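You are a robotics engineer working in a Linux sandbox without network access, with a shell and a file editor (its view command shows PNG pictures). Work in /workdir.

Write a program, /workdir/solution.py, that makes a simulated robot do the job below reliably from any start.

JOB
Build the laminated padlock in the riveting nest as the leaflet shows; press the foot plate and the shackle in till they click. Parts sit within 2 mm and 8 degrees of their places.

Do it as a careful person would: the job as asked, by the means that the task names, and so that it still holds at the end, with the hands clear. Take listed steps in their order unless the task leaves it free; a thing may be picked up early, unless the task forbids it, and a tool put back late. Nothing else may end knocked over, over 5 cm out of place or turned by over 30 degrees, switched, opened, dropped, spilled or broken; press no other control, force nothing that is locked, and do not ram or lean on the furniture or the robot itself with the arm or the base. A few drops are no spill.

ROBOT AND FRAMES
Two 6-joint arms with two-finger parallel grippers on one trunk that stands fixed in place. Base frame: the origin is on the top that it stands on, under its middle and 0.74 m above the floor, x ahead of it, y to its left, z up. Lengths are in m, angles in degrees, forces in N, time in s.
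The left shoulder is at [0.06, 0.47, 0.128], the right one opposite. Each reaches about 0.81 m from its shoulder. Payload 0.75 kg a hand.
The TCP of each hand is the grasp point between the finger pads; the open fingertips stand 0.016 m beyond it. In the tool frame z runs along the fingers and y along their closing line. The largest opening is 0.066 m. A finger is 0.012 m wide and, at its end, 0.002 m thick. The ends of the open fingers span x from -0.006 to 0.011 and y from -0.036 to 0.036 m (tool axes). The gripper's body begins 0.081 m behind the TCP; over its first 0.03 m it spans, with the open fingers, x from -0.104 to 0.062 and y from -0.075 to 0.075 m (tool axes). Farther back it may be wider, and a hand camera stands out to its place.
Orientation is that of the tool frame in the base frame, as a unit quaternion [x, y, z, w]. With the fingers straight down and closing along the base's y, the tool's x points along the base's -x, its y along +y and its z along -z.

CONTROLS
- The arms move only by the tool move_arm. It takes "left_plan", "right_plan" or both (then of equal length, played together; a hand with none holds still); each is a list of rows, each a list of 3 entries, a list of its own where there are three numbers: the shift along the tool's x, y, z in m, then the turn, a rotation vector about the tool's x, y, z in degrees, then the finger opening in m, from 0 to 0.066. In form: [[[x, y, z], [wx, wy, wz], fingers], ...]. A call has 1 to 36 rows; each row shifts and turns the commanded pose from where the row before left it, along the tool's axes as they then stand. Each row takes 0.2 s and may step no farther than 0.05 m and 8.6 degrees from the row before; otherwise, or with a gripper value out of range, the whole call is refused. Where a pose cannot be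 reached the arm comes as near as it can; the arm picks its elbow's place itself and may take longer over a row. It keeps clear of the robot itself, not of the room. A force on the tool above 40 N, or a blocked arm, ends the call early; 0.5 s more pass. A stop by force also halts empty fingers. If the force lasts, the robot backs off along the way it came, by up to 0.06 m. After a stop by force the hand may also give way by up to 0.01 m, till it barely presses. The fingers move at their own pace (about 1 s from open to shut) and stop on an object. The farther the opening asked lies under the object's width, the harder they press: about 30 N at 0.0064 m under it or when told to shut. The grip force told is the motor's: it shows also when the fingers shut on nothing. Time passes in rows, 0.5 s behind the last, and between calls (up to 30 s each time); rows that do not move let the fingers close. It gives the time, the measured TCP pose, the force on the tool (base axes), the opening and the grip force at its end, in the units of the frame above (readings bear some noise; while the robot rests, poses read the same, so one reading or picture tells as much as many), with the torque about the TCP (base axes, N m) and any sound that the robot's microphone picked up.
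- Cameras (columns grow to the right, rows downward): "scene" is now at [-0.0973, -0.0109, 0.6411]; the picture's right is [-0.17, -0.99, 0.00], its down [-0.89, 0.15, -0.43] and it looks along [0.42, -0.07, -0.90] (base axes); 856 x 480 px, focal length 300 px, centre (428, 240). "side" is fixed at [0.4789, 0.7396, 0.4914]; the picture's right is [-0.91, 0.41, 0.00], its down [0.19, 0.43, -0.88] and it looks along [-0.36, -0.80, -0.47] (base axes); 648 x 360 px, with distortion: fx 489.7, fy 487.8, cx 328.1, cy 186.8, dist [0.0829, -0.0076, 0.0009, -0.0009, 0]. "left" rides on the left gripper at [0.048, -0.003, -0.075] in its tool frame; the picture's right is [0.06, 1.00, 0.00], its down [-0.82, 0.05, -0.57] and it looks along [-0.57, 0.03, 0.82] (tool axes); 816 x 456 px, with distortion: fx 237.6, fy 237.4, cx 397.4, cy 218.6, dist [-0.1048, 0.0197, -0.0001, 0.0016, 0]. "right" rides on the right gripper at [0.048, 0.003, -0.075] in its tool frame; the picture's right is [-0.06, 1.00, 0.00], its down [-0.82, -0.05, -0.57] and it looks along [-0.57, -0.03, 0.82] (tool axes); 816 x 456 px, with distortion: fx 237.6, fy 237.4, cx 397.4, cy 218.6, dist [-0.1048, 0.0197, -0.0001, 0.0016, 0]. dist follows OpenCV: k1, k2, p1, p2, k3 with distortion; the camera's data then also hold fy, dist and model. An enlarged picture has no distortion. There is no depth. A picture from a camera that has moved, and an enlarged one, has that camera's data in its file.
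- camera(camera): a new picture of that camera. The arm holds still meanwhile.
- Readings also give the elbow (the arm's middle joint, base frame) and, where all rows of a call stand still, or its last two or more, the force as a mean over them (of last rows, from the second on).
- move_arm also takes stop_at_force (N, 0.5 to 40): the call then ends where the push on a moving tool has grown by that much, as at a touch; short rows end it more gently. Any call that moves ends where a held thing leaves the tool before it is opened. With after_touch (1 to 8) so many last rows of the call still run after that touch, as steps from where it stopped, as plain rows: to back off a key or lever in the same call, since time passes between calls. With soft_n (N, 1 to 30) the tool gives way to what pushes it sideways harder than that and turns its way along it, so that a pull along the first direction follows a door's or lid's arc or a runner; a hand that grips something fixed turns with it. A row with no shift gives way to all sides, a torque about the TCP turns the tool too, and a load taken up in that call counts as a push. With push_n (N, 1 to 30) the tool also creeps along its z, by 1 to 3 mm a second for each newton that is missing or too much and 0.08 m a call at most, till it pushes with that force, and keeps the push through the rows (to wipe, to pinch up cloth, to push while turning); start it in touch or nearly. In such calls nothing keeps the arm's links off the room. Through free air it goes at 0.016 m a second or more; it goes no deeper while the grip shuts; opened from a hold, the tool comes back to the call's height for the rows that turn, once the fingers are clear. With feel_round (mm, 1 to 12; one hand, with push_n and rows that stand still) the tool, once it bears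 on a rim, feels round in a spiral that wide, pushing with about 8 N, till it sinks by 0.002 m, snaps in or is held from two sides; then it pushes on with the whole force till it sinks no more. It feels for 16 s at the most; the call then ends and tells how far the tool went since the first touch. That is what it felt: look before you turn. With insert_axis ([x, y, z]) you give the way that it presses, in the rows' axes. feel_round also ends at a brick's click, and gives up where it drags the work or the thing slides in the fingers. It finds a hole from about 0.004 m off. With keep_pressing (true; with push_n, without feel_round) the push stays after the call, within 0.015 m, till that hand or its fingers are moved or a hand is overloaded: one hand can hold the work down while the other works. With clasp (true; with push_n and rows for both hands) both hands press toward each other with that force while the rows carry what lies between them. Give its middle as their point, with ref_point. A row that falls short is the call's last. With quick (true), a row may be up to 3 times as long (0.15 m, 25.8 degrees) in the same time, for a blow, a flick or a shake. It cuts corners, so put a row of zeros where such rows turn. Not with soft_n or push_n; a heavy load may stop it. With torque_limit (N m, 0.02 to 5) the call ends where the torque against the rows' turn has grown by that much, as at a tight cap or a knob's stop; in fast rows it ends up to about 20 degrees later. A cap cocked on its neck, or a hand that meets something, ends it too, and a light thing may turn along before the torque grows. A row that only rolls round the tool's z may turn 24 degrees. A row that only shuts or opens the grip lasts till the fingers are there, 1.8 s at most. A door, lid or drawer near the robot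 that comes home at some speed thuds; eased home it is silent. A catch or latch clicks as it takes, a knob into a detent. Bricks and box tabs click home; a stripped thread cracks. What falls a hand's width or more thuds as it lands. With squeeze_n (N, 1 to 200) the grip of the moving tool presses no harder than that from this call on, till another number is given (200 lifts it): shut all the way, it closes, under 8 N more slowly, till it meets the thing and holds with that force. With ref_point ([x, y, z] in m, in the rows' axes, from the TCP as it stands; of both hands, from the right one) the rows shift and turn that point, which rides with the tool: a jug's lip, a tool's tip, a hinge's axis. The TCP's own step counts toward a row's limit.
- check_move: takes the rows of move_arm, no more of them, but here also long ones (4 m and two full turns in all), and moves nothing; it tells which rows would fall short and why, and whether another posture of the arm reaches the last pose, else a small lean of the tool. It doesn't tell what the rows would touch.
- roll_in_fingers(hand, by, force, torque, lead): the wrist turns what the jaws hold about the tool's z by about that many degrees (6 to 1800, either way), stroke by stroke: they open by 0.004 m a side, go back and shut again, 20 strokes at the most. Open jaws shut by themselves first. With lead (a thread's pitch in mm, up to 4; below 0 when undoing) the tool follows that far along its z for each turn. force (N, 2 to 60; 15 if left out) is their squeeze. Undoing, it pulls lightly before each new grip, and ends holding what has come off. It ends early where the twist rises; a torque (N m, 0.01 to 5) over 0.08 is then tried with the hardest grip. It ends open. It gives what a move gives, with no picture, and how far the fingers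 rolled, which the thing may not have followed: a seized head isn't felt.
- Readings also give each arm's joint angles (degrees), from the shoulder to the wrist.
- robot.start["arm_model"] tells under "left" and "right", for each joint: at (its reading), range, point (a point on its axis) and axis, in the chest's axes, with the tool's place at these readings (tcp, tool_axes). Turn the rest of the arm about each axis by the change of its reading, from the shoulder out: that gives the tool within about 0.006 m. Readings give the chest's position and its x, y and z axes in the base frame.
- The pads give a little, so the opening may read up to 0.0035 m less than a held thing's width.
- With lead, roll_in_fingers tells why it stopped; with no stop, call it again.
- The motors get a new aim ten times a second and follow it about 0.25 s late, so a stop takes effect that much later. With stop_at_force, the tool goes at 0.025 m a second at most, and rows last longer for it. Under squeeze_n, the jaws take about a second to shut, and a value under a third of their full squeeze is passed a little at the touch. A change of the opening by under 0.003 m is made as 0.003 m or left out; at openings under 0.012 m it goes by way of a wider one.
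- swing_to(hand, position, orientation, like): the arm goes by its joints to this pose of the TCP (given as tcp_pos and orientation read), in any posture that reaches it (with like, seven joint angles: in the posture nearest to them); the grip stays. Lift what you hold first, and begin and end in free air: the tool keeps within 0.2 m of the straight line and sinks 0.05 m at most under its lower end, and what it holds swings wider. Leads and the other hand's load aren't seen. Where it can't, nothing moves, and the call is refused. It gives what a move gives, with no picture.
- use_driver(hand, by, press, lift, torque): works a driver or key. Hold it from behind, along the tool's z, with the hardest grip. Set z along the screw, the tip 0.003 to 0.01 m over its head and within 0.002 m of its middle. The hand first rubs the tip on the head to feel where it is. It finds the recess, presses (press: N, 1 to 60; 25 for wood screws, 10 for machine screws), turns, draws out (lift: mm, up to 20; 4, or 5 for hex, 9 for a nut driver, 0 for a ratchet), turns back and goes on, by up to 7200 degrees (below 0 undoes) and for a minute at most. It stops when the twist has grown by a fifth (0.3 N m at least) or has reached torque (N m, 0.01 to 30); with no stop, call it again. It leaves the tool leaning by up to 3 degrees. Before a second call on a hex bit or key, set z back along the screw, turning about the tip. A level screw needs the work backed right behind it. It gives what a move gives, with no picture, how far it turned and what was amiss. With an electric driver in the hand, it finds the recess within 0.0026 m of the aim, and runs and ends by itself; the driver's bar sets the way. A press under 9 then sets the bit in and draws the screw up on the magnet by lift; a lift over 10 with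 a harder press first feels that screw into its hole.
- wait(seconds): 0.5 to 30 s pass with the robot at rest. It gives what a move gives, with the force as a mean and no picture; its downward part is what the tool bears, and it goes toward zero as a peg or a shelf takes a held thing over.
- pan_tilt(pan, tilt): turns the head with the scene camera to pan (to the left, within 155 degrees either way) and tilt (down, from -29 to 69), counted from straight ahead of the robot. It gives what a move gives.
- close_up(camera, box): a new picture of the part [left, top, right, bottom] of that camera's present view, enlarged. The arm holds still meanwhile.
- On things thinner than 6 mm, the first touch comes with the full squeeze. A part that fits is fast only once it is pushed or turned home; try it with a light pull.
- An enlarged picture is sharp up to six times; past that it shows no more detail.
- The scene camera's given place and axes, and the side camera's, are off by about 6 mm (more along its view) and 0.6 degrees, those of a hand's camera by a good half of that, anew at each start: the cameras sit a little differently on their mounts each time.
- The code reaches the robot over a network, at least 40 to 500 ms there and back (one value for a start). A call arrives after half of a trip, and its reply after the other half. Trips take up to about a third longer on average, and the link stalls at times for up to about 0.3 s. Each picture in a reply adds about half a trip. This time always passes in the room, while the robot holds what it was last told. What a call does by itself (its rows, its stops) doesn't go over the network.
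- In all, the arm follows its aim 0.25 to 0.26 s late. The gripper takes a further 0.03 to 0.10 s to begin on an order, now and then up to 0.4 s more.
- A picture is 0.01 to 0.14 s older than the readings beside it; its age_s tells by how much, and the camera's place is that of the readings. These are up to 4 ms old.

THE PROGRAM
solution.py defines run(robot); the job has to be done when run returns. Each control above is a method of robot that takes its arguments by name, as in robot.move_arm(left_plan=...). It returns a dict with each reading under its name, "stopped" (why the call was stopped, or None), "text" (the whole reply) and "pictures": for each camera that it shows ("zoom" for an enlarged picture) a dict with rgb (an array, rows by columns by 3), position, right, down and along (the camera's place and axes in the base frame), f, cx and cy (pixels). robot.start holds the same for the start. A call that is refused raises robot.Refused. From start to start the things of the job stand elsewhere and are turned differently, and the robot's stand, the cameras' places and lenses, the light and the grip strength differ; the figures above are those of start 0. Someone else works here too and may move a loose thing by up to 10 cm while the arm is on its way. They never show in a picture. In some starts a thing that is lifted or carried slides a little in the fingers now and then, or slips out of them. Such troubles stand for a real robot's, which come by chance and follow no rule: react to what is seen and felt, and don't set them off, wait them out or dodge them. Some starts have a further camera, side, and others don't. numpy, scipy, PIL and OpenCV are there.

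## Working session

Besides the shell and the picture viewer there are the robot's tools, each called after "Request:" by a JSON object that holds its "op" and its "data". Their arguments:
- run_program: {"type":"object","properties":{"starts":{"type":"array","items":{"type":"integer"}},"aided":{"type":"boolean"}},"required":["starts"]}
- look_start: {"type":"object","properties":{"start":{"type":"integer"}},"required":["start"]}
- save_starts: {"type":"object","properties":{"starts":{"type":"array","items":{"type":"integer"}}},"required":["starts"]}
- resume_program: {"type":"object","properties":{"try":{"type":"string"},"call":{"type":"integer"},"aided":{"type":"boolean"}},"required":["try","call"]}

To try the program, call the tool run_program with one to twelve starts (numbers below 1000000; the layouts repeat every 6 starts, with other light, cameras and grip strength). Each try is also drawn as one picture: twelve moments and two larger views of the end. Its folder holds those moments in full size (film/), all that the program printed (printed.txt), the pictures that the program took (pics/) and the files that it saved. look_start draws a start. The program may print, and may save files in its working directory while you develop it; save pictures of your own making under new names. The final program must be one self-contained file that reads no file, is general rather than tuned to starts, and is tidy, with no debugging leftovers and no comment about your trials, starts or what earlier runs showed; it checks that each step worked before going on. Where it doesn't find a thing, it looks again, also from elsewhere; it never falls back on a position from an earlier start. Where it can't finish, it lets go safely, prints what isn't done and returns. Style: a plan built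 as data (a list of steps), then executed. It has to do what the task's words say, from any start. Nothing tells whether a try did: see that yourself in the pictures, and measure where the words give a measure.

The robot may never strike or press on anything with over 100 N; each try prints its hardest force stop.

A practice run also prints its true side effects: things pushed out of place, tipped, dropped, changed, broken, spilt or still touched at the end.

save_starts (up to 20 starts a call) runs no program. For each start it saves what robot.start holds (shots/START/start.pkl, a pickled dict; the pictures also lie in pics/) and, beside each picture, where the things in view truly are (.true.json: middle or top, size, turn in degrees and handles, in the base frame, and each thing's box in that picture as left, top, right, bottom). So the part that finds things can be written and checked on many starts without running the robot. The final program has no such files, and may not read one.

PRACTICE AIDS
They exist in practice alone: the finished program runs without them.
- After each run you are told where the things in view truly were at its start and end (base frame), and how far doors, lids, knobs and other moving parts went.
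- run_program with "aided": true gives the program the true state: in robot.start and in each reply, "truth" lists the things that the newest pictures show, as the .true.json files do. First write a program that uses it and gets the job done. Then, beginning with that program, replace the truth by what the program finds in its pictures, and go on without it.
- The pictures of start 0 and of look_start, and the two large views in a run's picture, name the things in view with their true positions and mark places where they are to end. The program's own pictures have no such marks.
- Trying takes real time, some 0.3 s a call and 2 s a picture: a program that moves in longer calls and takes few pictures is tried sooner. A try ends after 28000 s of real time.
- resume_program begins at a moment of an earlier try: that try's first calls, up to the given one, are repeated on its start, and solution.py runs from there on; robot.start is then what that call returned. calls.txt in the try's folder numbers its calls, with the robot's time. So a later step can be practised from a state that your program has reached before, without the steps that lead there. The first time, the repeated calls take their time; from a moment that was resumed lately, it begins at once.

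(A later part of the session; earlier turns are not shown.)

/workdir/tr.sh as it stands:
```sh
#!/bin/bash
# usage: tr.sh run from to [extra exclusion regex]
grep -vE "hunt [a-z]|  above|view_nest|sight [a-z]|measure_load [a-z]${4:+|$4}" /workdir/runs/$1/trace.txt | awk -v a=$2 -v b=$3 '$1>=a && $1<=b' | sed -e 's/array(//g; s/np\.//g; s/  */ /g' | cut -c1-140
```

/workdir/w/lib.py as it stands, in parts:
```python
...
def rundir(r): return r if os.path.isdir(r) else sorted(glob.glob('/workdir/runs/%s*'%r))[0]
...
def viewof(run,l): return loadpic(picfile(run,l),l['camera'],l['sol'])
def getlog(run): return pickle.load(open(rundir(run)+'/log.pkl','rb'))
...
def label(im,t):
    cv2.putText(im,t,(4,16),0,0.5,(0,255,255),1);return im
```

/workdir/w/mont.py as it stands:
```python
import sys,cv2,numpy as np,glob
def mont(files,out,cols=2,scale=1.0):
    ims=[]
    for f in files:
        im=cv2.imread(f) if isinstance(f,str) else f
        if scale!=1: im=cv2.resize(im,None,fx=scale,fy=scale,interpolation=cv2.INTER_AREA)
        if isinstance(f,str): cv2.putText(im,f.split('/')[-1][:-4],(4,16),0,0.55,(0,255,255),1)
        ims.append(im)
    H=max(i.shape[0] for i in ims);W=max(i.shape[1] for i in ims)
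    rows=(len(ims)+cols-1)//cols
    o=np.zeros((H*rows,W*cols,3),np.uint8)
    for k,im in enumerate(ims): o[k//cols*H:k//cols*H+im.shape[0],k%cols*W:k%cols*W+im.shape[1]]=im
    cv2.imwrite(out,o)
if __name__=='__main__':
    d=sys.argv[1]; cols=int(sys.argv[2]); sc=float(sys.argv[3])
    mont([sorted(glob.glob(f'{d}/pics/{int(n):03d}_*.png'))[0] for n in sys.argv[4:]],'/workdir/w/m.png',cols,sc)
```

```bash
cd /workdir && cat src/b_shapes.py && cat w/t48.py && cat w/lib.py
```

```text
# ---------------------------------------------------------------- what the things look like
# An edge sample is a row: point (3), direction (3), normal of the face that has to look at
# the camera (3), radius (1; not zero for the outline of a round bar along that direction).

def outline(a, b, r=0.0, x=0.0, y=0.0, step=1.0):
    """Points and directions round a rounded rectangle with half sides a and b."""
    arc = np.linspace(0, np.pi / 2, 16)
    ring = np.vstack([np.c_[x + sx * (a - r) + r * np.cos(arc + k * np.pi / 2),
                            y + sy * (b - r) + r * np.sin(arc + k * np.pi / 2)]
                      for k, (sx, sy) in enumerate([(1, 1), (-1, 1), (-1, -1), (1, -1)])])
    legs = np.roll(ring, -1, axis=0) - ring
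    run = np.r_[0, np.cumsum(np.linalg.norm(legs, axis=1))]
    count = 4 * max(3, round(run[-1] / step / 4))
    at = (np.arange(count) + 0.5) * run[-1] / count
    leg = np.searchsorted(run, at) - 1
    along = unit(legs[leg])
    return ring[leg] + along * (at - run[leg])[:, None], along


def depth_in(points, a, b, r=0.0, x=0.0, y=0.0):
    over = np.abs(points - (x, y)) - (a - r, b - r)
    return r - np.linalg.norm(np.maximum(over, 0), axis=1) - np.minimum(over.max(axis=1), 0)


def rim(z, *boxes, step=1.0, out=0.0, up=1.0):
    """The level edge round the union of rounded rectangles, on a face that looks out and up by so much."""
    rows = []
    for box in boxes:
        points, along = outline(*box, step=step)
        free = np.all([depth_in(points, *other) < 0.01 for other in boxes], axis=0)
        flat = np.zeros(len(points))
        normal = np.c_[out * along[:, 1], -out * along[:, 0], flat + up]
        rows.append(np.c_[points, flat + z, along, flat, normal, flat][free])
    return np.vstack(rows)


def prism(low, high, *boxes, step):
    """The level edges of a block, for an eye above it or somewhat below."""
    return np.vstack([rim(z, *boxes, step=step, out=out, up=up)
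                      for z, out, up in ((high, 0, 1), (high, 0.4, -0.9), (low, 1, 0), (low, -0.4, -0.9))])


def disc(r, x=0.0, y=0.0):
    return r, r, r, x, y


def bar(path, r, normal=(0, 0, 0)):
    """Both outlines of a round bar; with a normal, of the quarter that faces that way."""
    along = unit(np.gradient(path, axis=0))
    return np.vstack([np.c_[path, along, np.tile(np.r_[normal, side * r], (len(path), 1))]
                      for side in (1, -1)])


def uprights(a, b, r, low, high, step=1.0, quarter=True):
    """Upright bars in the four corners of a rounded rectangle."""
    z = np.arange(low + step / 2, high, step)
    return np.vstack([bar(np.c_[0 * z + sx * (a - r), 0 * z + sy * (b - r), z], r,
                          quarter * unit(np.array([sx, sy, 0.0])))
                      for sx in (1, -1) for sy in (1, -1)])


@dataclass
class Shape:
    size: tuple         # length along the lock, width, height
    level: float        # height of its plainest face
    colour: str
    spots: list         # points that show its colour
    edges: np.ndarray

    @property
    def large(self):
        return self.size[0] > 30

    @cached_property
    def skin(self):
        """Points all over it."""
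        a, b, _ = self.size
        return np.vstack([self.edges[:, :3], block(a / 2 - 2, b / 2 - 2, 0, self.level)])

    def place(self, pose):
        """Where on the bench it is at a pose."""
        return carry(pose, (0, 0, self.level))[:2]

    def box(self, margin=0.0):
        a, b, h = self.size
        return corners((-a / 2 - margin, -b / 2 - margin, 0), (a / 2 + margin, b / 2 + margin, h))

    def seen_from(self, eye):
        """Points and directions of the edges that face an eye."""
        points, along, normal, radius = np.split(self.edges, [3, 6, 9], axis=1)
        sight = (eye - points) / np.linalg.norm(eye)
        across = unit(np.cross(along, sight))
        facing = np.where(radius[:, 0] == 0, (normal * sight).sum(axis=1) > 0.15,
                          (normal * across * np.sign(radius)).sum(axis=1)
                          >= 0.7 * np.linalg.norm(normal, axis=1))
        return (points + radius * across)[facing], along[facing]


def mirrored(*points):
    return [(sx * x, sy * y, z) for x, y, z in points for sx in (1, -1) for sy in (1, -1)]


BLANK = (32, 16, 8)
RIVETS = [(x, y) for x in (25, -25) for y in (10, -10)]
BORE = [disc(7.4), (2.5, 10)]
POCKETS = [(7, 5.2), (20, 3.9), (4.2, 7.2, 0, 10.4), (4.2, 7.2, 0, -10.4), disc(5.1, 20), disc(5.1, -20)]
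LEG_HOLES = [disc(5.1, 20), disc(5.1, -20)]


def plate(colour, cutouts):
    """A plate's top face, which tells nothing when it is seen from a low angle."""
    holes = [disc(2.57, *at) for at in RIVETS]
    return Shape((64, 32, 4), 4, colour, mirrored((8, 13, 4), (17, 11, 4), (28.5, 3, 4)), np.vstack(
        [rim(4, BLANK, step=1.5, up=0.35), rim(4, *cutouts, up=0.35), rim(4, *holes, up=0.35)]))


def rivets(low):
    return np.vstack([rim(43.4, *[disc(1.15, *at) for at in RIVETS]),
                      uprights(27.25, 12.25, 2.25, low, 41, step=3, quarter=False)])


class Bow(Shape):
    """The shackle: a bent round bar from some height up, with plain edges about it."""

    def __init__(self, size, level, colour, spots, edges, low, r=4.75, bend=47.5):
        super().__init__(size, level, colour, spots, edges)
        arc, leg = np.radians(np.arange(2, 180, 4)), np.arange(low, bend, 3.0)
        self.r, self.path = r, np.vstack([np.c_[0 * leg + 20, 0 * leg, leg],
                                          np.c_[20 * np.cos(arc), 0 * arc, bend + 20 * np.sin(arc)],
                                          np.c_[0 * leg - 20, 0 * leg, leg][::-1]])
        outward = np.cross((0, -1, 0), -unit(np.gradient(self.path, axis=0)))
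        around = np.radians(np.arange(0, 360, 4))[:, None, None]
        self.normals = np.cos(around) * outward + np.sin(around) * np.array([0, 1, 0])
        self.skin = np.vstack([edges[:, :3], *(self.path + r * self.normals[::11])])

    def seen_from(self, eye):
        skin = self.path + self.r * self.normals
        sight = unit(eye - skin)
        grazed = np.abs((sight * self.normals).sum(axis=2)) < 0.035
        points, along = (np.vstack(pair) for pair in zip(
            super().seen_from(eye), (skin[grazed], np.cross(self.normals, sight)[grazed])))
        passes = np.linalg.norm(np.cross(self.path - points[:, None], unit(eye - points)[:, None]), axis=2)
        free = passes.min(axis=1) > self.r - 0.15
        return points[free], along[free]


CORE = [disc(6.9), (2, 9.5)]
SHAPES = {
    "nest": Shape((122, 74, 19), 19, "dark", mirrored((20, 22.5, 19), (38.5, 10, 19)), np.vstack(
        [rim(19, (41, 25), step=2), rim(19, (36, 20), step=2),
         rim(18.7, *[disc(5.5, x, y) for x in (52, -52) for y in (27, -27)], step=2)])),
    "bumper": Shape((69, 37, 12), 12, "blue", mirrored((15, 4, 2.5), (20, 17.4, 12)), np.vstack(
        [rim(12, (34.5, 18.5, 10.5), step=1.5), rim(12, (32.55, 16.55, 8.6), step=1.5), rim(2.5, disc(7))])),
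    "foot plate": Shape((64, 32, 43.4), 4, "grey", mirrored((4, 4, 4), (12, 10, 4), (18, 3, 4)),
                        np.vstack([rim(4, BLANK), rim(0, BLANK, up=-1), rivets(7)])),
    "bore plate": plate("grey", BORE),
    "latch plate": plate("gold", POCKETS),
    "shackle plate": plate("grey", LEG_HOLES),
    "core": Shape((14, 19, 21), 16, "gold", mirrored((1, 4, 13), (4, 3, 13)), np.vstack(
        [prism(0.8, 15.7, *CORE, step=0.6), uprights(2, 9.5, 0.05, 1, 15, step=0.8),
         prism(16, 20, (3.75, 1.5), step=0.8), uprights(3.75, 1.5, 0.05, 16, 20, step=0.6)])),
    "cam": Shape((12, 10, 11), 11, "red", mirrored((2, 3.2, 9), (4.5, 1, 9)), np.vstack(
        [prism(0.1, 10.9, (5.9, 4.9, 1.9), step=0.5), rim(11, (4, 1.75), step=0.5),
         uprights(6, 5, 2, 1, 10, step=0.6)])),
    "dog": Shape((8, 14, 11), 11, "orange", mirrored((2, 2, 9), (2, 5, 9)), np.vstack(
        [prism(0.2, 10.8, (3.8, 6.8, 0.5), step=0.5), uprights(4, 7, 0.7, 1, 10, step=0.6)])),
    "shackle": Bow((50, 10, 72), 50, "any", [(0, 0, 72)], rim(3.3, disc(4.75, 20), disc(4.75, -20), step=0.4), 10),
    "stand": Bow((110, 50, 72), 18, "wood", mirrored((42, 15, 18), (5, 18, 18)), rim(18, (55, 25), step=1.5), 19),
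}


def finger(opening, side, margin=0.0):
    """Corners of one finger in the hand's frame."""
    inner = opening / 2 - 0.15
    return np.array([(x + np.sign(x) * margin, side * (inner + y), z)
                     for z, xs, ys in ((-margin, (-5, 5), (-margin, 1.7 + margin)),
                                       (60, (-26.6, 16.4), (6 - margin, 28.7 + margin)))
                     for x in xs for y in ys])


def fingers(opening):
    """The edges of both fingers that their camera sees against the background."""
    rows = []
    for side in (1, -1):
        c = finger(opening, side)
        for start, end, share, count in ((c[0], c[2], 1, 14), (c[0], c[4], 0.45, 24), (c[3], c[7], 0.4, 24)):
            points = start + np.linspace(0.1, 0.9, count)[:, None] * share * (end - start)
            rows.append(np.c_[points, np.tile(np.r_[unit(end - start), 0, 0, 1, 0], (count, 1))])
    spots = [(0, side * (opening / 2 + 3), 12) for side in (1, -1)]
    return Shape((24, opening + 20, 20), 0, "dark", spots, np.vstack(rows))


from lib import *
exec(open('/workdir/w/dev.py').read().split("STATES={}")[0].split("Setback.__init__=setback")[1])
for r,i,ns,true in (('039_start57',13,(413,414,415,417,419),(265,-286,-112)),):
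    D=getlog(r)
    i=max(k for k,(n,b) in D['states'].items() if n<ns[0]);job=dec(pickle.loads(D['states'][i][1]),{})
    sh=[p for p in job.loose if p.kind=='shackle'][0];print(r,i,'believed',sh.pose[:3,3],yaw_of(sh.pose))
    C=[l for l in D['log'] if l['t']=='call'];arm=job.arms[1];T=Part('shackle',upright(*true[:2],6,true[2]))
    for n,l in enumerate(C,1):
        job.link.state.update(l['r'])
        if n in ns:
            h=arm.pose();P=carry(inverse(h),T.skin());d=outside(P,hull(BODY));k=d.argmin()
            print(n,bool(l['r']['stopped']),h[:3,3],'true gap %.1f'%d[k],P[k],'believed %.1f'%clearance([h],24,sh.skin()),l['r'].get('right_ft_force'))
import sys,glob,json,pickle,os
sys.path.insert(0,'/workdir/w')
from mont import mont
from plot import plot
for f in sorted(glob.glob('/workdir/src/[a-e]_*.py')): exec(compile(open(f).read(),f,'exec'))
np.set_printoptions(precision=2,suppress=True,linewidth=200)
def loadpic(f,camera=None,solids=()):
    d=json.load(open(f[:-4]+'.json'));d['rgb']=cv2.imread(f)[:,:,::-1].copy();v=View(d,camera_pose(d) if camera is None else camera,solids);v.file=f
    return v
def rundir(r): return r if os.path.isdir(r) else sorted(glob.glob('/workdir/runs/%s*'%r))[0]
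_IDX={}
def picfile(run,l):
    if run not in _IDX: _IDX[run]=[(f[:-5]+'.png',json.load(open(f))) for f in sorted(glob.glob(run+'/pics/*zoom.json'),key=lambda f:int(f.split('/')[-1].split('_')[0]))]
    k=l['key'];return min(_IDX[run],key=lambda e:abs(e[1]['f']-k[0])+abs(e[1]['cx']-k[1])+abs(e[1]['cy']-k[2])+1e4*np.abs(np.array(e[1]['position'])-k[3]).sum())[0]
def viewof(run,l): return loadpic(picfile(run,l),l['camera'],l['sol'])
def getlog(run): return pickle.load(open(rundir(run)+'/log.pkl','rb'))
def px(v,P): return v.pixels(carry(inverse(v.camera),P))
def draw(v,shape,pose,im=None,col=(0,0,255),up=1):
    if im is None: im=cv2.resize(v.rgb[:,:,::-1].copy(),None,fx=up,fy=up,interpolation=cv2.INTER_CUBIC)
    c=inverse(v.camera)@pose;P=carry(c,shape.seen_from(inverse(c)[:3,3])[0]);P=P[~hidden(P,v.hulls(()))]
    for u in (v.pixels(P)+.5)*up-.5: cv2.circle(im,(int(round(u[0]*16)),int(round(u[1]*16))),14,col,-1,cv2.LINE_AA,4)
    return im
def crop(v,im,shape,pose,size=400,up=1,margin=2):
    u=px(v,carry(pose,shape.box(margin)))*up;c=(u.min(0)+u.max(0))/2;h=(u.max(0)-u.min(0)).max()/2
    M=np.array([[size/2/h,0,size/2-c[0]*size/2/h],[0,size/2/h,size/2-c[1]*size/2/h]])
    return cv2.warpAffine(im,M,(size,size),flags=cv2.INTER_AREA if h>size/2 else cv2.INTER_LINEAR)
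def label(im,t):
    cv2.putText(im,t,(4,16),0,0.5,(0,255,255),1);return im
```

```bash
cd /workdir && for s in 48 50 52; do echo "== $s"; ./tr.sh 043_start$s 0 9999 "confirm|survey|HEARD|shake|find_seat|calibrate" | tail -32; done
```

```text
== 48
121 STEP 3 put foot plate 16.5 t=210 cpu=70
125 sight ('foot plate', '0.90', [300.8, 234.4, -0.4]), False_)
125 TAKE left foot plate [300.8 234.4 -0.4] r336 roll42 lean0 side0 rel0 w 58.4 True doubt 0 body 108 room 108
129 sight ('foot plate', '0.87', [300.9, 235.7, -0.4]), False_)
132 land [-0.1 0.3 -0.2]
137 DROP [100.7 4.2 150.6]
141 SETBACK it slipped out of the fingers
141 holding NO 0.0
150 inspect foot plate 0.41 [ 0.3 0.9 0.2 -0.1 1.1 1.6]
180 hunt ('foot plate', [214.9, -4.7, 27. ]), 'tilt 4')
180 TAKE left foot plate [214.9 -4.7 27. ] r500 roll-25 lean-3 side0 rel0 w 58.4 True doubt 0 body 110 room 25
184 sight ('foot plate', '0.53', [214.9, -4.7, 27. ]), True)
184 SETBACK it can't be made out from close by
205 hunt ('foot plate', [92. , 45.6, 27.8]), 'tilt 88')
205 SETBACK it is out of reach
213 inspect foot plate 0.41 [ 0.3 0.8 0.1 -0.4 0.8 1.6]
222 hunt ('foot plate', [52.7, 23.7, 28.6]), 'tilt 88')
222 SETBACK it is out of reach
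230 inspect foot plate 0.42 [ 0.3 0.8 -0.1 0.6 0.5 1.1]
241 hunt ('foot plate', [94.7, 45.8, 31.2]), 'tilt 87')
241 SETBACK it is out of reach
249 inspect foot plate 0.38 [ 0.3 0.5 -0.1 -0.1 0.6 0.6]
258 hunt ('foot plate', [53.1, 17.2, 33.9]), 'tilt 90')
258 SETBACK it is out of reach
266 inspect foot plate 0.41 [ 0.3 0.8 0.1 -0.5 0.4 1.3]
302 hunt ('foot plate', [93.3, 46.1, 37.4]), 'tilt 88')
302 SETBACK it is out of reach
310 inspect foot plate 0.40 [ 0.4 0.8 -0.2 -0.1 0.9 1.6]
319 hunt ('foot plate', [52.2, 24.8, 34.7]), 'tilt 87')
319 SETBACK it is out of reach
319 SETBACK tried too often
319 STEP 20 clear 0.0 t=1469 cpu=2899
== 50
12 find_fingers fingers 0.62 [ 0.4 -0. 0.4 -0.2 0.2 -0.8]
23 find_fingers fingers 0.68 [ 0.3 -0.1 0.3 0.2 0.2 0.5]
23 find_fingers fingers 0.97 [-0.1 -0.1 1.6 0.1 0.1 0.1]
23 find_fingers fingers 0.97 [-0.6 0.4 -0.3 0.2 0.1 0.1]
23 find_fingers fingers 0.58 [0.3 0.2 0.9 0.1 0.2 0.7]
23 find_fingers fingers 0.97 [-1.6 0.9 -2.3 0.2 0. 0.1]
23 find_fingers fingers 0.54 [-0.7 0.4 0.2 0. 0.1 -0. ]
30 STEP 2 put bumper 14 t=67 cpu=43
34 sight ('bumper', '0.97', [134.3, 216.3, 0. ]), False_)
34 TAKE left bumper [134.3 216.3 0. ] r264 roll-7 lean0 side0 rel0 w 37 True doubt 0 body 44 room 44
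38 sight ('bumper', '0.96', [134.2, 215.9, 0.2]), False_)
43 land [ 0.1 0.1 -0.1]
48 DROP [145.9 148.4 148.9]
52 SETBACK it slipped out of the fingers
52 holding NO 0.2
61 inspect bumper 0.52 [ 0.3 0.2 3.3 -0.3 -0.3 0.1]
84 hunt ('bumper', [158.8, 151.5, 27.5]), 'tilt 94')
84 SETBACK it is out of reach
116 hunt ('bumper', [160.6, 150.3, 24. ]), 'tilt 94')
116 SETBACK it is out of reach
154 hunt ('bumper', [160.2, 151.5, 23.5]), 'tilt 94')
154 SETBACK it is out of reach
195 hunt ('bumper', [159.9, 153.2, 21.9]), 'tilt 93')
195 SETBACK it is out of reach
248 hunt ('bumper', [156.2, 154. , 31.9]), 'tilt 94')
248 SETBACK it is out of reach
304 hunt ('bumper', [162.5, 149.6, 19.5]), 'tilt 93')
304 SETBACK it is out of reach
366 hunt ('bumper', [158. , 154.2, 27.7]), 'tilt 94')
366 SETBACK it is out of reach
366 SETBACK tried too often
366 STEP 20 clear 0.0 t=3149 cpu=10915
== 52
94 inspect bumper 0.88 [ 0.2 0.2 -0.2 -0.2 0.3 0. ]
94 STEP 3 put foot plate 16.5 t=198 cpu=119
98 sight ('foot plate', '0.89', [229.6, 300.3, 0.1]), False_)
98 TAKE left foot plate [229.6 300.3 0.1] r239 roll21 lean0 side0 rel0 w 58.4 True doubt 0 body 99 room 99
102 sight ('foot plate', '0.86', [230.2, 301.2, -0. ]), False_)
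105 land [ 0.7 0.4 -0.4]
110 DROP [140.9 36.1 159.4]
114 SETBACK it slipped out of the fingers
114 holding NO 0.0
123 inspect foot plate 0.48 [ 0. 0. 7. -0.5 -1.1 0.2]
134 hunt ('foot plate', [107.9, -38.3, 35.2]), 'tilt 90')
134 SETBACK it is out of reach
142 inspect foot plate 0.42 [ 0.6 0.1 6.7 -0.7 0.8 0. ]
154 hunt ('foot plate', [112.7, -36.3, 31.2]), 'tilt 91')
154 SETBACK it is out of reach
162 inspect foot plate 0.42 [ 0.4 -0.1 5.9 0.5 1.4 -0.4]
177 hunt ('foot plate', [101.5, -33.5, 31.5]), 'tilt 87')
177 SETBACK it is out of reach
185 inspect foot plate 0.54 [ 0.8 0.2 7.3 0.3 0.1 -0. ]
197 hunt ('foot plate', [114.5, -36.3, 28.7]), 'tilt 91')
197 SETBACK it is out of reach
205 inspect foot plate 0.48 [ 0.8 0.2 7.3 0. 0.1 -0. ]
220 hunt ('foot plate', [107.1, -33.3, 31.1]), 'tilt 89')
220 SETBACK it is out of reach
228 inspect foot plate 0.41 [ 0.4 -0.1 5.8 -0.5 1.7 -0.3]
239 hunt ('foot plate', [110.5, -32.3, 42.9]), 'tilt 86')
239 SETBACK it is out of reach
247 inspect foot plate 0.47 [ 0.6 0.3 6.5 -0.3 1.3 0.4]
258 hunt ('foot plate', [ 58.6, -18. , 31.2]), 'tilt 88')
258 SETBACK it is out of reach
258 SETBACK tried too often
258 STEP 20 clear 0.0 t=1070 cpu=1579
```

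```bash
cd /workdir && cat src/c_vision.py && cat w/ov.py w/zm.py
```

```text
# ---------------------------------------------------------------- finding a shape in a picture

# Scores of a thing that may be there, is there, shows well, needs no second try.
FAINT, SEEN, PLAIN, SURE = 0.33, 0.55, 0.7, 0.78
HUES = {"blue": (218, 25, 0.4), "red": (0, 10, 0.42), "orange": (23, 10, 0.57),    # hue, its spread, strength
        "gold": (46, 14, 0.4), "wood": (33, 12, 0.35)}


def colour_match(rgb, colour):
    """How well pixels agree with a colour's name, from 0 to 1."""
    hue, strength, light = cv2.split(cv2.cvtColor(rgb.astype(np.float32), cv2.COLOR_RGB2HSV))
    if colour in HUES:
        middle, spread, least = HUES[colour]
        glare = np.clip((light - 205) / 40, 0, 1)
        return (np.exp(-0.5 * (wrap(hue - middle) / (spread + 8 * glare)) ** 4)
                * np.clip(1 + 7 * (strength - least + 0.2 * glare), 0, 1))
    if colour == "any":
        return np.ones_like(hue)
    return np.clip(2 - 7 * strength, 0, 1)


@dataclass
class Match:
    pose: np.ndarray
    score: float        # share of its edges that are there


def best_of(matches):
    return max(matches, key=lambda match: match.score)


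def ranked(matches):
    return sorted(matches, key=lambda match: -match.score)


class View:
    """An undistorted picture with its camera's pose. Solids, given by their corners, hide parts of it."""

    def __init__(self, picture, camera, solids=()):
        self.rgb, self.camera, self.solids = np.ascontiguousarray(picture["rgb"]), camera, solids
        self.focal, self.centre = picture["f"], np.array([picture["cx"], picture["cy"]], float)
        self.strict = False     # whether a thing has to be mostly in sight, and a small one to fill its outline
        level = max(float(np.median(self.rgb)), 30.0)
        self.tone = cv2.GaussianBlur(np.sqrt(self.rgb.astype(np.float32) * (90 / level) + 6), (0, 0), 0.8)

    def hulls(self, solids):
        return [hull(carry(inverse(self.camera), solid)) for solid in [*self.solids, *solids]]

    def pixels(self, points):
        """Where points of the camera's frame show."""
        return points[..., :2] / points[..., 2:] * self.focal + self.centre

    def inside(self, pixels):
        return np.all((pixels > 2) & (pixels < np.array(self.rgb.shape[1::-1]) - 3), axis=-1)

    @staticmethod
    def sample(image, pixels):
        return cv2.remap(image, pixels.astype(np.float32), None, cv2.INTER_LINEAR,
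                         borderMode=cv2.BORDER_REPLICATE)

    def search(self, shape, guess, reach, yaws, cell, solids=(), count=1):
        """The best placings of a shape when a guess is shifted on the level and turned by these yaws."""
        level = upright(*carry(guess, (0, 0, shape.level)), yaw_of(guess))
        ahead_of_lens = inverse(self.camera) @ level
        eye = inverse(ahead_of_lens)[:3, 3]

        def flatten(points):
            return (eye - (points - eye) * eye[2] / (points[:, 2:] - eye[2]))[:, :2] / cell

        stencils, turns = [], [upright(yaw=yaw) @ inverse(level) @ guess for yaw in yaws]
        for turn in turns:
            points, along = shape.seen_from(carry(inverse(turn), eye))
            at, ahead = flatten(carry(turn, points)), flatten(carry(turn, points + 0.1 * along))
            normal = (unit(ahead - at) @ (1j, -1)) ** 2
            stencils.append((np.rint(at).astype(int), normal, np.rint(flatten(carry(turn, shape.spots))).astype(int)))
        pad = max(np.abs(np.vstack([at, spots])).max() for at, _, spots in stencils) + 1
        steps = np.ceil(np.broadcast_to(reach, 2) / cell).astype(int)
        x, y = np.meshgrid(*[np.arange(-half, half + 1) * cell for half in steps + pad])
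        plane = carry(ahead_of_lens, np.dstack([x, y, 0 * x]))
        pixels = self.pixels(plane)
        blur = 0.4 * cell * self.focal / ahead_of_lens[2, 3]
        tone = self.sample(cv2.GaussianBlur(self.tone, (0, 0), blur) if blur > 0.8 else self.tone, pixels)
        slope = ((np.gradient(tone, axis=1) + 1j * np.gradient(tone, axis=0)) ** 2).sum(axis=2)
        shown = self.inside(pixels) & ~hidden(plane.reshape(-1, 3), self.hulls(solids)).reshape(x.shape)
        slope *= shown / (np.abs(slope) + 0.06)
        field = cv2.GaussianBlur(np.dstack([slope.real, slope.imag]).astype(np.float32), (0, 0), 0.8)
        tint = np.where(shown, colour_match(self.sample(self.rgb, pixels), shape.colour), 0.5)
        scores, (across, along) = [], 2 * steps + 1
        for at, normal, spots in stencils:
            stencil = np.zeros((2 * pad + 1, 2 * pad + 1, 2), np.float32)
            np.add.at(stencil, (at[:, 1] + pad, at[:, 0] + pad), np.c_[normal.real, normal.imag] / max(len(at), 60))
            colour = np.mean([tint[v:v + along, u:u + across] for u, v in spots + pad], axis=0)
            scores.append(cv2.matchTemplate(field, stencil, cv2.TM_CCORR) * (0.4 + 0.6 * colour))
        scores, found = np.array(scores), []
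        apart = int(min(shape.size[:2]) / 2 / cell)
        for _ in range(count):
            k, v, u = np.unravel_index(np.argmax(scores), scores.shape)
            found.append(Match(level @ upright(*((u, v) - steps) * cell) @ turns[k], float(scores[k, v, u])))
            scores[:, max(v - apart, 0):v + apart + 1, max(u - apart, 0):u + apart + 1] = 0
        return found

    def edge_offsets(self, pixels, normals, reach):
        """Distance along each normal to the likeliest edge, and how plain that edge is."""
        steps = np.arange(-reach - 1, reach + 2)
        line = pixels[:, None] + normals[:, None] * steps[:, None]
        tone = sum(self.sample(self.tone, line + k * normals[:, None, ::-1] * (1, -1)) for k in (-2, 0, 2))
        slope = np.linalg.norm(tone[:, 2:] - tone[:, :-2], axis=2) / 6
        before, here, after = slope[:, :-2], slope[:, 1:-1], slope[:, 2:]
        peaks = np.sqrt(here) * (here > before) * (here >= after)
        best = np.argmax(peaks * np.exp(-0.5 * (steps[2:-2] / (0.6 * reach)) ** 2), axis=1)
        a, b, c, peak = (values[np.arange(len(best)), best] for values in (before, here, after, peaks))
        offset = steps[2:-2][best] + np.clip(0.5 * (a - c) / np.minimum(a - 2 * b + c, -1e-6), -0.5, 0.5)
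        return offset, (peak > 0) * b ** 2 / (b ** 2 + 0.1 ** 2)

    def fit(self, shape, guess, spread, solids=(), tries=24):
        """The best fit of a shape's edges near a guess.

        spread tells how far the guess may be off: three lengths and three angles in its own frame.
        """
        guess, hulls = inverse(self.camera) @ guess, self.hulls(solids)
        dice, middle = np.random.default_rng(0), np.array([0, 0, shape.level])
        ray = unit(inverse(guess)[:3, 3] - middle)
        best = Match(guess, 0.0)
        for k in range(tries):
            chance = dice.normal(size=6) * spread * (0.7 if k else 0)
            start = guess @ frame(middle + ray * chance[2] + np.r_[np.clip(chance[:2], -0.6, 0.6), 0], chance[3:])
            match = self.refine(shape, start @ frame(-middle), guess, spread, (2.5, 1.2, 0.7)[k % 3], hulls)
            best = best_of([best, match])
        return Match(self.camera @ best.pose, best.score)

    def locate(self, shape, guesses, spread, reach, turn, solids=()):
        """Fits a shape at the first guess, and searches ever more widely round all of them while that is poor."""
        yaws, cell = np.arange(-turn, turn + 1, 3), 1.0 if shape.large else 0.6
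        match = self.fit(shape, guesses[0], spread, solids)
        for group in (guesses[:1], guesses[1:]):
            if match.score < SURE:
                rough = ranked(self.search(shape, guess, reach, yaws, cell, solids)[0] for guess in group)
                match = best_of([match, *(self.fit(shape, found.pose, spread, solids) for found in rough[:4])])
        twins = [other for other in SHAPES.values()
                 if other is not shape and (other.size, other.colour) == (shape.size, shape.colour)]
        if any(self.fit(twin, match.pose, spread, solids, tries=3).score > match.score + 0.03 for twin in twins):
            match.score /= 2
        return self.vetted(shape, match)

    def sweep(self, shape, place, reach, tilt, heights):
        """The likeliest poses of a shape that lies tilted by so much near a place, on something so high."""
        yaws, cell = (np.arange(0, 360, 6), 1.5) if shape.large else (np.arange(0, 360, 15), 1.0)
        rough, ways = [], np.linspace(0, 180, max(1, round(12 * np.sin(np.radians(tilt)))), endpoint=False)
        for way, z in product(ways, heights):
            tipped = frame(turn=(0, tilt, 0)) @ upright(yaw=way)
            guess = upright(*place - shape.place(tipped), z - lowest(tipped, shape.skin)) @ tipped
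            rough += self.search(shape, guess, reach, yaws, cell, count=3)
        return [self.vetted(shape, self.fit(shape, found.pose, (5, 5, 5, 7, 7, 7), tries=12))
                for found in ranked(rough)[:8]]

    def confirm(self, shape, match, other):
        """A match from another view, fitted in this one, with the mean of both scores."""
        guesses = [at_height(match.pose, other.camera[:3, 3], match.pose[2, 3] + rise) for rise in (0, 4, -4, 8, -8)]
        again = self.locate(shape, guesses, (3, 3, 3, 4, 4, 4), 5, 3)
        return Match(again.pose, (match.score + again.score) / 2)

    def vetted(self, shape, match):
        """The match, marked down if the shape doesn't have its own colour there."""
        pose = inverse(self.camera) @ match.pose
        if self.strict and not shape.large and match.score > 0:
            around = np.ones(self.rgb.shape[:2], np.uint8)
            cv2.fillConvexPoly(around, cv2.convexHull(self.pixels(carry(pose, shape.skin)).round().astype(np.int32)), 0)
            away = cv2.distanceTransform(around, cv2.DIST_L2, 3) * pose[2, 3] / self.focal
            tints = colour_match(self.rgb, shape.colour)
            within, beyond = (tints[region].sum() / (region.sum() + 1) for region in (away == 0, abs(away - 1.6) < 0.9))
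            tint = within - 2 * beyond - 0.1
        else:
            tint = colour_match(self.sample(self.rgb, self.pixels(carry(pose, shape.spots))[None]), shape.colour).mean()
        return Match(match.pose, match.score * float(np.clip(0.5 + tint, 0, 1)))

    def refine(self, shape, pose, guess, spread, slack, hulls):
        """Draws a shape's edges onto those within slack of them. Poses are in the camera's frame."""
        stiffness = np.diag(1 / np.array(spread, float) ** 2)
        scale = self.focal / pose[2, 3]
        for reach in np.rint(np.geomspace(max(slack * scale, 4), 3, 7)).astype(int):
            points, along = shape.seen_from(inverse(pose)[:3, 3])
            seen = carry(pose, points)
            keep = self.inside(self.pixels(seen)) & ~hidden(seen, hulls)
            if keep.sum() < 16:
                return Match(guess, 0.0)
            points, along = points[keep], along[keep]
            pixels = self.pixels(seen[keep])
            normals = unit(self.pixels(carry(pose, points + 0.01 * along)) - pixels)[:, ::-1] * (1, -1)
            offset, plain = self.edge_offsets(pixels, normals, reach)
            targets = pixels + normals * offset[:, None]
            for _ in range(3):
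                seen = carry(pose, points)
                miss = ((targets - self.pixels(seen)) * normals).sum(axis=1)
                pull = np.c_[normals, -(normals * seen[:, :2]).sum(axis=1) / seen[:, 2]]
                pull = (pull * self.focal / seen[:, 2:]) @ pose[:3, :3]
                jacobian = np.c_[pull, np.radians(np.cross(points, pull))]
                noise = max(reach / 3, 0.1 * scale)
                weight = plain / (1 + (miss / noise) ** 2) ** 2 / (3 * noise) ** 2
                step = np.linalg.solve(jacobian.T @ (jacobian * weight[:, None]) + stiffness,
                                       jacobian.T @ (weight * miss) - stiffness @ twist(inverse(guess) @ pose))
                pose = pose @ frame(step[:3], step[3:])
        strain = np.sum((twist(inverse(guess) @ pose) / spread) ** 2)
        there = np.sum(plain * np.exp(-(miss / max(1.3, 0.25 * scale)) ** 2))
        return Match(pose, float(there / max(keep.sum(), 0.65 * self.strict * len(keep)) - 0.003 * strain))


# usage: ov.py run [full|raw] cols size sel...   sel = call numbers, tags, kinds or tag:kind ; best fit per picture and kind
from lib import *
run=rundir(sys.argv[1]);a=sys.argv[2:];mode=a.pop(0) if a[0] in('full','raw') else '';cols,size=int(a[0]),int(a[1]);sel=a[2:]
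best={}
for l in getlog(run)['log']:
    if l['t']=='sight' and l['kind']!='fingers' and l['tag']!='identify' and any(s in(str(l['n']),l['tag'],l['kind'],l['tag']+':'+l['kind'],'%d:%s'%(l['n'],l['kind'])) for s in sel):
        k=(l['n'],'' if mode=='raw' else l['kind'])
        if k not in best or l['score']>best[k]['score']: best[k]=l
ims=[]
for l in best.values():
    v=viewof(run,l);S=SHAPES[l['kind']]
    if mode: im=cv2.resize(draw(v,S,l['pose']) if mode=='full' else v.rgb[:,:,::-1].copy(),None,fx=size/v.rgb.shape[1],fy=size/v.rgb.shape[1],interpolation=cv2.INTER_AREA)
    else: im=crop(v,draw(v,S,l['pose'],up=2),S,l['pose'],size,2)
    ims.append(label(im,'%d %s %s %.2f'%(l['n'],l['tag'],l['kind'],l['score'])))
mont(ims,'w/m.png',cols)
# usage: zm.py cols size half run:call ...   raw crop round the nest
from lib import *
cols,size,half=int(sys.argv[1]),int(sys.argv[2]),float(sys.argv[3]);ims=[];L={}
for a in sys.argv[4:]:
    r,n=a.split(':');run=rundir(r);n=int(n)
    if run not in L: L[run]=getlog(run)['log']
    l=max((l for l in L[run] if l['t']=='sight' and l['n']==n and l['kind']=='nest'),key=lambda l:l['score'])
    v=viewof(run,l);im=cv2.resize(v.rgb[:,:,::-1].copy(),None,fx=2,fy=2,interpolation=cv2.INTER_CUBIC)
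    ims.append(label(crop(v,im,Shape((2*half,2*half,10),0,'',[],None),l['pose']@upright(z=38),size,2,0),a))
mont(ims,'/workdir/w/m.png',cols)
```

```bash
cd /workdir/w && cat > t50.py <<'EOF'
from lib import *
for r,name in (('043_start48','foot'),('043_start50','bumper'),('043_start52','foot')):
    D=getlog(r);last=None
    C=[l for l in D['log'] if l['t']=='call']
    for n,l in enumerate(C,1):
        T=l['r'].get('truth')
        if not T: continue
        T=T if isinstance(T,list) else sum((v for v in T.values()),[])
        for t in T:
            if name in t['name'] or (r.endswith('48') and 'bumper' in t['name']):
                s=str({k:(np.round(np.array(v)*(1000 if k in('centre','middle','top','size') else 1)).tolist() if not isinstance(v,str) else v) for k,v in t.items() if k not in('box','handles')})
                if last is None: last={}
                if last.get(t['name'])!=s: print(r,n,s)
                last[t['name']]=s
EOF
python3 t50.py 2>&1 | cut -c1-230 | tail -40
```

```text
043_start48 6 {'name': 'padlock bumper', 'centre': [198.0, 227.0, 6.0], 'size': [69.0, 37.0, 12.0], 'yaw': 78.0, 'tilt': 0, 'foot_top_z': [0.0, 0.0]}
043_start48 6 {'name': 'riveted foot plate', 'centre': [304.0, 237.0, 22.0], 'size': [64.0, 32.0, 43.0], 'yaw': 111.0, 'tilt': 0, 'foot_top_z': [0.0, 0.0]}
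043_start48 59 {'name': 'padlock bumper', 'centre': [166.0, 46.0, 6.0], 'size': [69.0, 37.0, 12.0], 'yaw': 93.0, 'tilt': 0, 'foot_top_z': [0.0, 0.0]}
043_start48 93 {'name': 'padlock bumper', 'centre': [202.0, 221.0, 6.0], 'size': [69.0, 37.0, 12.0], 'yaw': 29.0, 'tilt': 0, 'foot_top_z': [0.0, 0.0]}
043_start48 107 {'name': 'padlock bumper', 'centre': [104.0, 6.0, 34.0], 'size': [69.0, 37.0, 12.0], 'yaw': 90.0, 'tilt': 1, 'foot_top_z': [0.0, 0.0]}
043_start48 114 {'name': 'padlock bumper', 'centre': [105.0, 5.0, 22.0], 'size': [69.0, 37.0, 12.0], 'yaw': 90.0, 'tilt': 2, 'foot_top_z': [0.0, 0.0]}
043_start48 121 {'name': 'padlock bumper', 'centre': [105.0, 5.0, 20.0], 'size': [69.0, 37.0, 12.0], 'yaw': 90.0, 'tilt': 0, 'foot_top_z': [0.0, 0.0]}
043_start48 150 {'name': 'padlock bumper', 'centre': [102.0, 5.0, 22.0], 'size': [69.0, 37.0, 12.0], 'yaw': 93.0, 'tilt': 6, 'foot_top_z': [0.0, 0.0]}
043_start48 150 {'name': 'riveted foot plate', 'centre': [163.0, 2.0, 20.0], 'size': [64.0, 32.0, 43.0], 'yaw': 85.0, 'tilt': 118, 'foot_top_z': [-0.0, 0.0]}
043_start50 6 {'name': 'padlock bumper', 'centre': [133.0, 219.0, 6.0], 'size': [69.0, 37.0, 12.0], 'yaw': 98.0, 'tilt': 0, 'foot_top_z': [0.0, 0.0]}
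043_start50 61 {'name': 'padlock bumper', 'centre': [176.0, 166.0, 6.0], 'size': [69.0, 37.0, 12.0], 'yaw': 116.0, 'tilt': 180, 'foot_top_z': [0.0, 0.0]}
043_start52 6 {'name': 'riveted foot plate', 'centre': [226.0, 299.0, 22.0], 'size': [64.0, 32.0, 43.0], 'yaw': 87.0, 'tilt': 0, 'foot_top_z': [0.0, 0.0]}
043_start52 123 {'name': 'riveted foot plate', 'centre': [254.0, 41.0, 14.0], 'size': [64.0, 32.0, 43.0], 'yaw': 96.0, 'tilt': 96, 'foot_top_z': [-0.0, 0.0]}
```

```bash
cd /workdir && ./tr.sh 043_start49 332 375 "confirm|survey|find_seat"; echo; ./tr.sh 043_start53 255 345 "confirm|survey|find_seat"
```

```text
333 inspect core 0.82 [-0.6 -0.2 2.6 0.7 -0.6 0.2]
333 STEP 8 put bore plate 28.5 t=628 cpu=509
341 land [-0.2 0.5 0. ]
344 STOPPED stopped (left hand): the held thing left the tool; the commanded pose is now the measured one
346 shake ((1.5,), {})
354 sight ('bore plate', '0.96', [ 27.2, -149.6, 17.5]), False_)
354 TAKE right bore plate [ 27.2 -149.6 17.5] r322 roll-73 lean0 side0 rel0 w 32 True doubt 0 body 65 room 6
358 sight ('bore plate', '0.94', [ 27.8, -147.7, 18.5]), False_)
363 land [-0.5 0.6 0.1]
371 measure_load ([ 0.2, 0.1, -0.6, 0.2, 0. , -0.1]), 31.0)
374 land [-0.5 -0.7 0. ]

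263 land [-0. -0. -0.2]
267 STOPPED stopped in row 1 (left hand): the held thing left the tool; the commanded pose is now the measured one
268 shake ((1.5,), {})
276 sight ('bore plate', '0.81', [ 35.8, -173.9, 18.5]), False_)
276 TAKE right bore plate [ 35.8 -173.9 18.5] r297 roll79 lean0 side0 rel0 w 32 True doubt 0 body 86 room 7
280 sight ('bore plate', '0.90', [ 36.2, -174.4, 18.3]), False_)
283 land [0.1 0.3 0.2]
291 measure_load ([-0.6, 0.1, -0.3, -0. , -0. , 0. ]), 31.0)
294 land [ 0.1 0.4 -0.6]
299 shake ((1.0,), {})
302 shake ((1.125,), {})
305 shake ((1.25,), {})
308 shake ((1.375,), {})
311 shake ((1.5,), {})
314 shake ((1.625,), {})
317 shake ((1.75,), {})
320 shake ((1.875,), {})
321 SETBACK it doesn't go down
325 land [ 0.1 -0.7 0.2]
329 put_aside ([ 140. , -300. , 0.3]), 'tilt 0')
```

```bash
cd /workdir && for r in runs/039_* runs/042_* runs/043_*; do awk -v r=$r '/STEP/{s=$3} /shake/{c[s]++} /left the tool/{l[s]++} /SETBACK/{b[s]++} END{printf "%s shakes:", r; for(i=2;i<20;i++) if(c[i]) printf " %d:%d",i,c[i]; printf "  left:"; for(i in l) printf " %d",i; printf "  setb:"; for(i in b) printf " %d:%d",i,b[i]; print ""}' $r/trace.txt; done
```

```text
runs/039_start48 shakes: 8:6 14:2 15:1  left:  setb: 6:1 9:2
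runs/039_start49 shakes: 3:1 8:1 14:2  left:  setb:
runs/039_start50 shakes: 8:4 14:2  left:  setb:
runs/039_start51 shakes: 2:8 8:4 9:1 14:72  left:  setb: 2:1 13:3 14:9
runs/039_start52 shakes: 8:2 14:2  left:  setb: 13:1
runs/039_start53 shakes: 2:1 8:14 9:1 14:2  left:  setb: 8:1
runs/039_start54 shakes: 8:4 14:4 17:1  left:  setb: 2:1 9:1
runs/039_start55 shakes: 8:2 14:2  left:  setb:
runs/039_start56 shakes: 8:4 14:2  left:  setb: 3:1
runs/039_start57 shakes: 8:1 9:1 14:2  left:  setb: 13:3 15:1
runs/039_start58 shakes:  left: 2 8 9  setb: 2:2 8:3 9:9
runs/039_start59 shakes: 8:4 14:2 16:1  left:  setb:
runs/042_start48 shakes: 8:2 14:2  left:  setb: 6:1 9:2 13:2 15:1 16:1
runs/042_start49 shakes: 8:3 9:1 14:2  left:  setb: 5:1 8:1 9:1 16:1
runs/042_start50 shakes: 8:2 14:2  left:  setb: 6:1 9:1 14:1 15:1
runs/042_start51 shakes: 8:4 14:2  left:  setb: 5:1 6:1 8:2 9:1 13:1 15:2
runs/042_start53 shakes: 8:2 14:4 15:1  left:  setb: 8:2 9:1 16:1
runs/042_start55 shakes: 8:3 14:2  left:  setb: 5:1 6:1 15:1 16:1
runs/042_start57 shakes:  left:  setb: 5:9
runs/042_start59 shakes: 8:3 14:3  left:  setb: 8:1 9:1 10:1 15:1
runs/043_start48 shakes:  left:  setb: 2:1 3:9
runs/043_start49 shakes: 8:2 14:2  left: 8  setb: 2:1 3:2 18:1
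runs/043_start50 shakes:  left:  setb: 2:9
runs/043_start51 shakes: 8:3 14:2 17:1  left:  setb: 2:2 3:1 15:1 18:1
runs/043_start52 shakes:  left:  setb: 2:1 3:9
runs/043_start53 shakes: 8:12 14:2  left: 8  setb: 2:1 3:1 8:1 18:1
```

```bash
cd /workdir && awk '$1>=255 && $1<=400' runs/043_start53/trace.txt | grep -E "above|STEP|TAKE|SETB|shake|inspect|measure_load \(" | sed -e 's/array(//g; s/np\.//g; s/  */ /g' | uniq | cut -c1-120 | head -70
```

```text
268 shake ((1.5,), {})
276 TAKE right bore plate [ 35.8 -173.9 18.5] r297 roll79 lean0 side0 rel0 w 32 True doubt 0 body 86 room 7
291 measure_load ([-0.6, 0.1, -0.3, -0. , -0. , 0. ]), 31.0)
296 above [-0.4 0.1 25.5 0. 0.8 0.1]
296 above [-0.6 -0.1 24.9 0. 0.8 0. ]
297 above [ 0.6 -0.3 7.4 0. -0.1 0. ]
299 shake ((1.0,), {})
299 above [-0.2 -0.3 8. 0.2 -0.2 0. ]
300 above [ 0.6 -0.5 7.5 -0.2 -0.3 0. ]
302 shake ((1.125,), {})
302 above [ 0.7 -0.5 7.5 0. -0.4 0. ]
303 above [ 0.7 -0.6 7.5 -0.1 -0.5 -0. ]
305 shake ((1.25,), {})
305 above [ 0.8 -1. 9.9 -0.1 -0.7 0. ]
306 above [ 0.5 -0.3 7. -0. -0.4 -0. ]
308 shake ((1.375,), {})
308 above [ 0.5 -0.9 7.3 -0.2 -0.6 -0. ]
309 above [ 0.6 -0.5 7.1 -0.1 -0.5 -0. ]
311 shake ((1.5,), {})
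311 above [-0. -0.9 8.9 -0.2 -0.4 -0.1]
312 above [ 0.5 -0.2 7.2 -0.2 -0.4 -0.2]
314 shake ((1.625,), {})
314 above [ 0.6 -0.7 7.5 -0.1 -0.5 -0.2]
315 above [ 0.8 -0.2 7.1 0. -0.4 0. ]
317 shake ((1.75,), {})
317 above [ 0.7 -1. 7.3 0.1 -0.5 -0.1]
318 above [ 0.6 -0.3 7. 0.1 -0.5 -0.1]
320 shake ((1.875,), {})
321 SETBACK it doesn't go down
354 shake ((1.5,), {})
361 TAKE right bore plate [ 139.7 -298.2 -0. ] r189 roll0 lean0 side0 rel0 w 32 True doubt 0 body 75 room 38
377 measure_load ([-0.6, 0.1, 0.1, 0.1, 0.1, -0.5]), 31.0)
382 above [-0.5 -0.6 26.4 -0.2 0.6 -0. ]
382 above [-0.6 -0.6 26.1 -0.2 0.6 0.1]
383 above [ 0.9 0.1 7.4 -0. -0.4 -0.1]
385 shake ((1.0,), {})
385 above [ 0.9 -0.6 7.6 0.1 -0.4 -0.2]
386 above [-0.2 -0.2 0.8 -0.3 -0. 0.3]
387 shake ((1.5,), {})
393 inspect bore plate 0.82 [ 0.7 -0.4 1. 0.1 0.6 0.3]
393 STEP 9 put bore plate 32.5 t=584 cpu=133
398 TAKE right bore plate [ 43.3 -111.8 18.6] r358 roll77 lean10 side0 rel10 w 32 False doubt 0 body 45 room 5
```

```bash
cd /workdir && grep -E "confirm|hunt \(" runs/043_start52/trace.txt | sed -e 's/  */ /g' | head -24; echo; grep -E "confirm|hunt \(" runs/043_start50/trace.txt | sed -e 's/  */ /g' | head -8; cd w; cat > t51.py <<'EOF'
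from lib import *
ims=[]
for r,a,b,m in (('043_start50',62,84,3),('043_start52',124,178,3),('043_start48',151,180,3)):
    run=rundir(r);L=getlog(run)['log'];seen=set()
    for l in L:
        if l['t']=='sight' and a<=l['n']<=b and l['tag']=='sweep' and l['n'] not in seen and len(seen)<m:
            seen.add(l['n']);v=viewof(run,l);ims.append(label(cv2.resize(v.rgb[:,:,::-1].copy(),(612,342),interpolation=cv2.INTER_AREA),'%s %d'%(r,l['n'])))
mont(ims,'/workdir/w/m.png',3)
EOF
python3 t51.py
```

```text
67 confirm 0.56+0.95 [240.9 71.9 2.3] tilt 0
67 confirm 0.55+0.95 [241.2 72.1 1.8] tilt 0
67 confirm 0.54+0.93 [240.4 71.3 3.2] tilt 1
67 hunt ('bumper', array([241.5, 72.7, 1. ]), 'tilt 0')
131 confirm 0.63+0.52 [109.6 -35.5 29.8] tilt 79
131 confirm 0.60+0.45 [ 74.9 -18.8 45.2] tilt 77
131 confirm 0.59+0.49 [ 76.7 -19. 39.8] tilt 75
131 confirm 0.58+0.53 [104.9 -34.6 27.2] tilt 76
131 confirm 0.57+0.49 [111.1 -35.3 37.6] tilt 78
131 confirm 0.57+0.45 [124.1 -37.9 59.2] tilt 76
131 confirm 0.71+0.57 [109.3 -36.5 25.8] tilt 90
131 confirm 0.61+0.44 [133.2 -38.3 54.3] tilt 90
131 confirm 0.60+0.45 [116.9 -34.8 46.4] tilt 92
131 confirm 0.58+0.44 [121.1 -37.2 35.2] tilt 89
131 confirm 0.57+0.49 [145.5 -43.8 26.3] tilt 76
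134 confirm 0.63+0.63 [111.6 -35.4 29.5] tilt 76
134 confirm 0.60+0.52 [ 66.8 -23.1 43.5] tilt 75
134 confirm 0.59+0.62 [ 66.8 -21.9 34. ] tilt 76
134 confirm 0.58+0.60 [108.5 -35.3 26.3] tilt 76
134 confirm 0.57+0.62 [104.5 -35.9 30.9] tilt 76
134 confirm 0.57+0.59 [114.6 -37. 43.4] tilt 76
134 confirm 0.76+0.72 [107.9 -38.3 35.2] tilt 90
134 confirm 0.68+0.59 [109.6 -35.6 23.8] tilt 78
134 confirm 0.68+0.47 [111.4 -38.4 45.4] tilt 95

69 confirm 0.53+0.50 [166.7 151.1 15.9] tilt 93
78 confirm 0.53+0.48 [177. 164. 12.7] tilt 2
81 confirm 0.52+0.50 [169. 150.1 11.7] tilt 93
81 confirm 0.51+0.53 [158.7 148.5 32. ] tilt 100
81 confirm 0.50+0.50 [162. 147.7 25.5] tilt 100
81 confirm 0.53+0.54 [166.1 150.4 16.6] tilt 95
81 confirm 0.52+0.64 [158.8 151.5 27.5] tilt 94
81 confirm 0.51+0.62 [157.7 153.3 28.3] tilt 95
```

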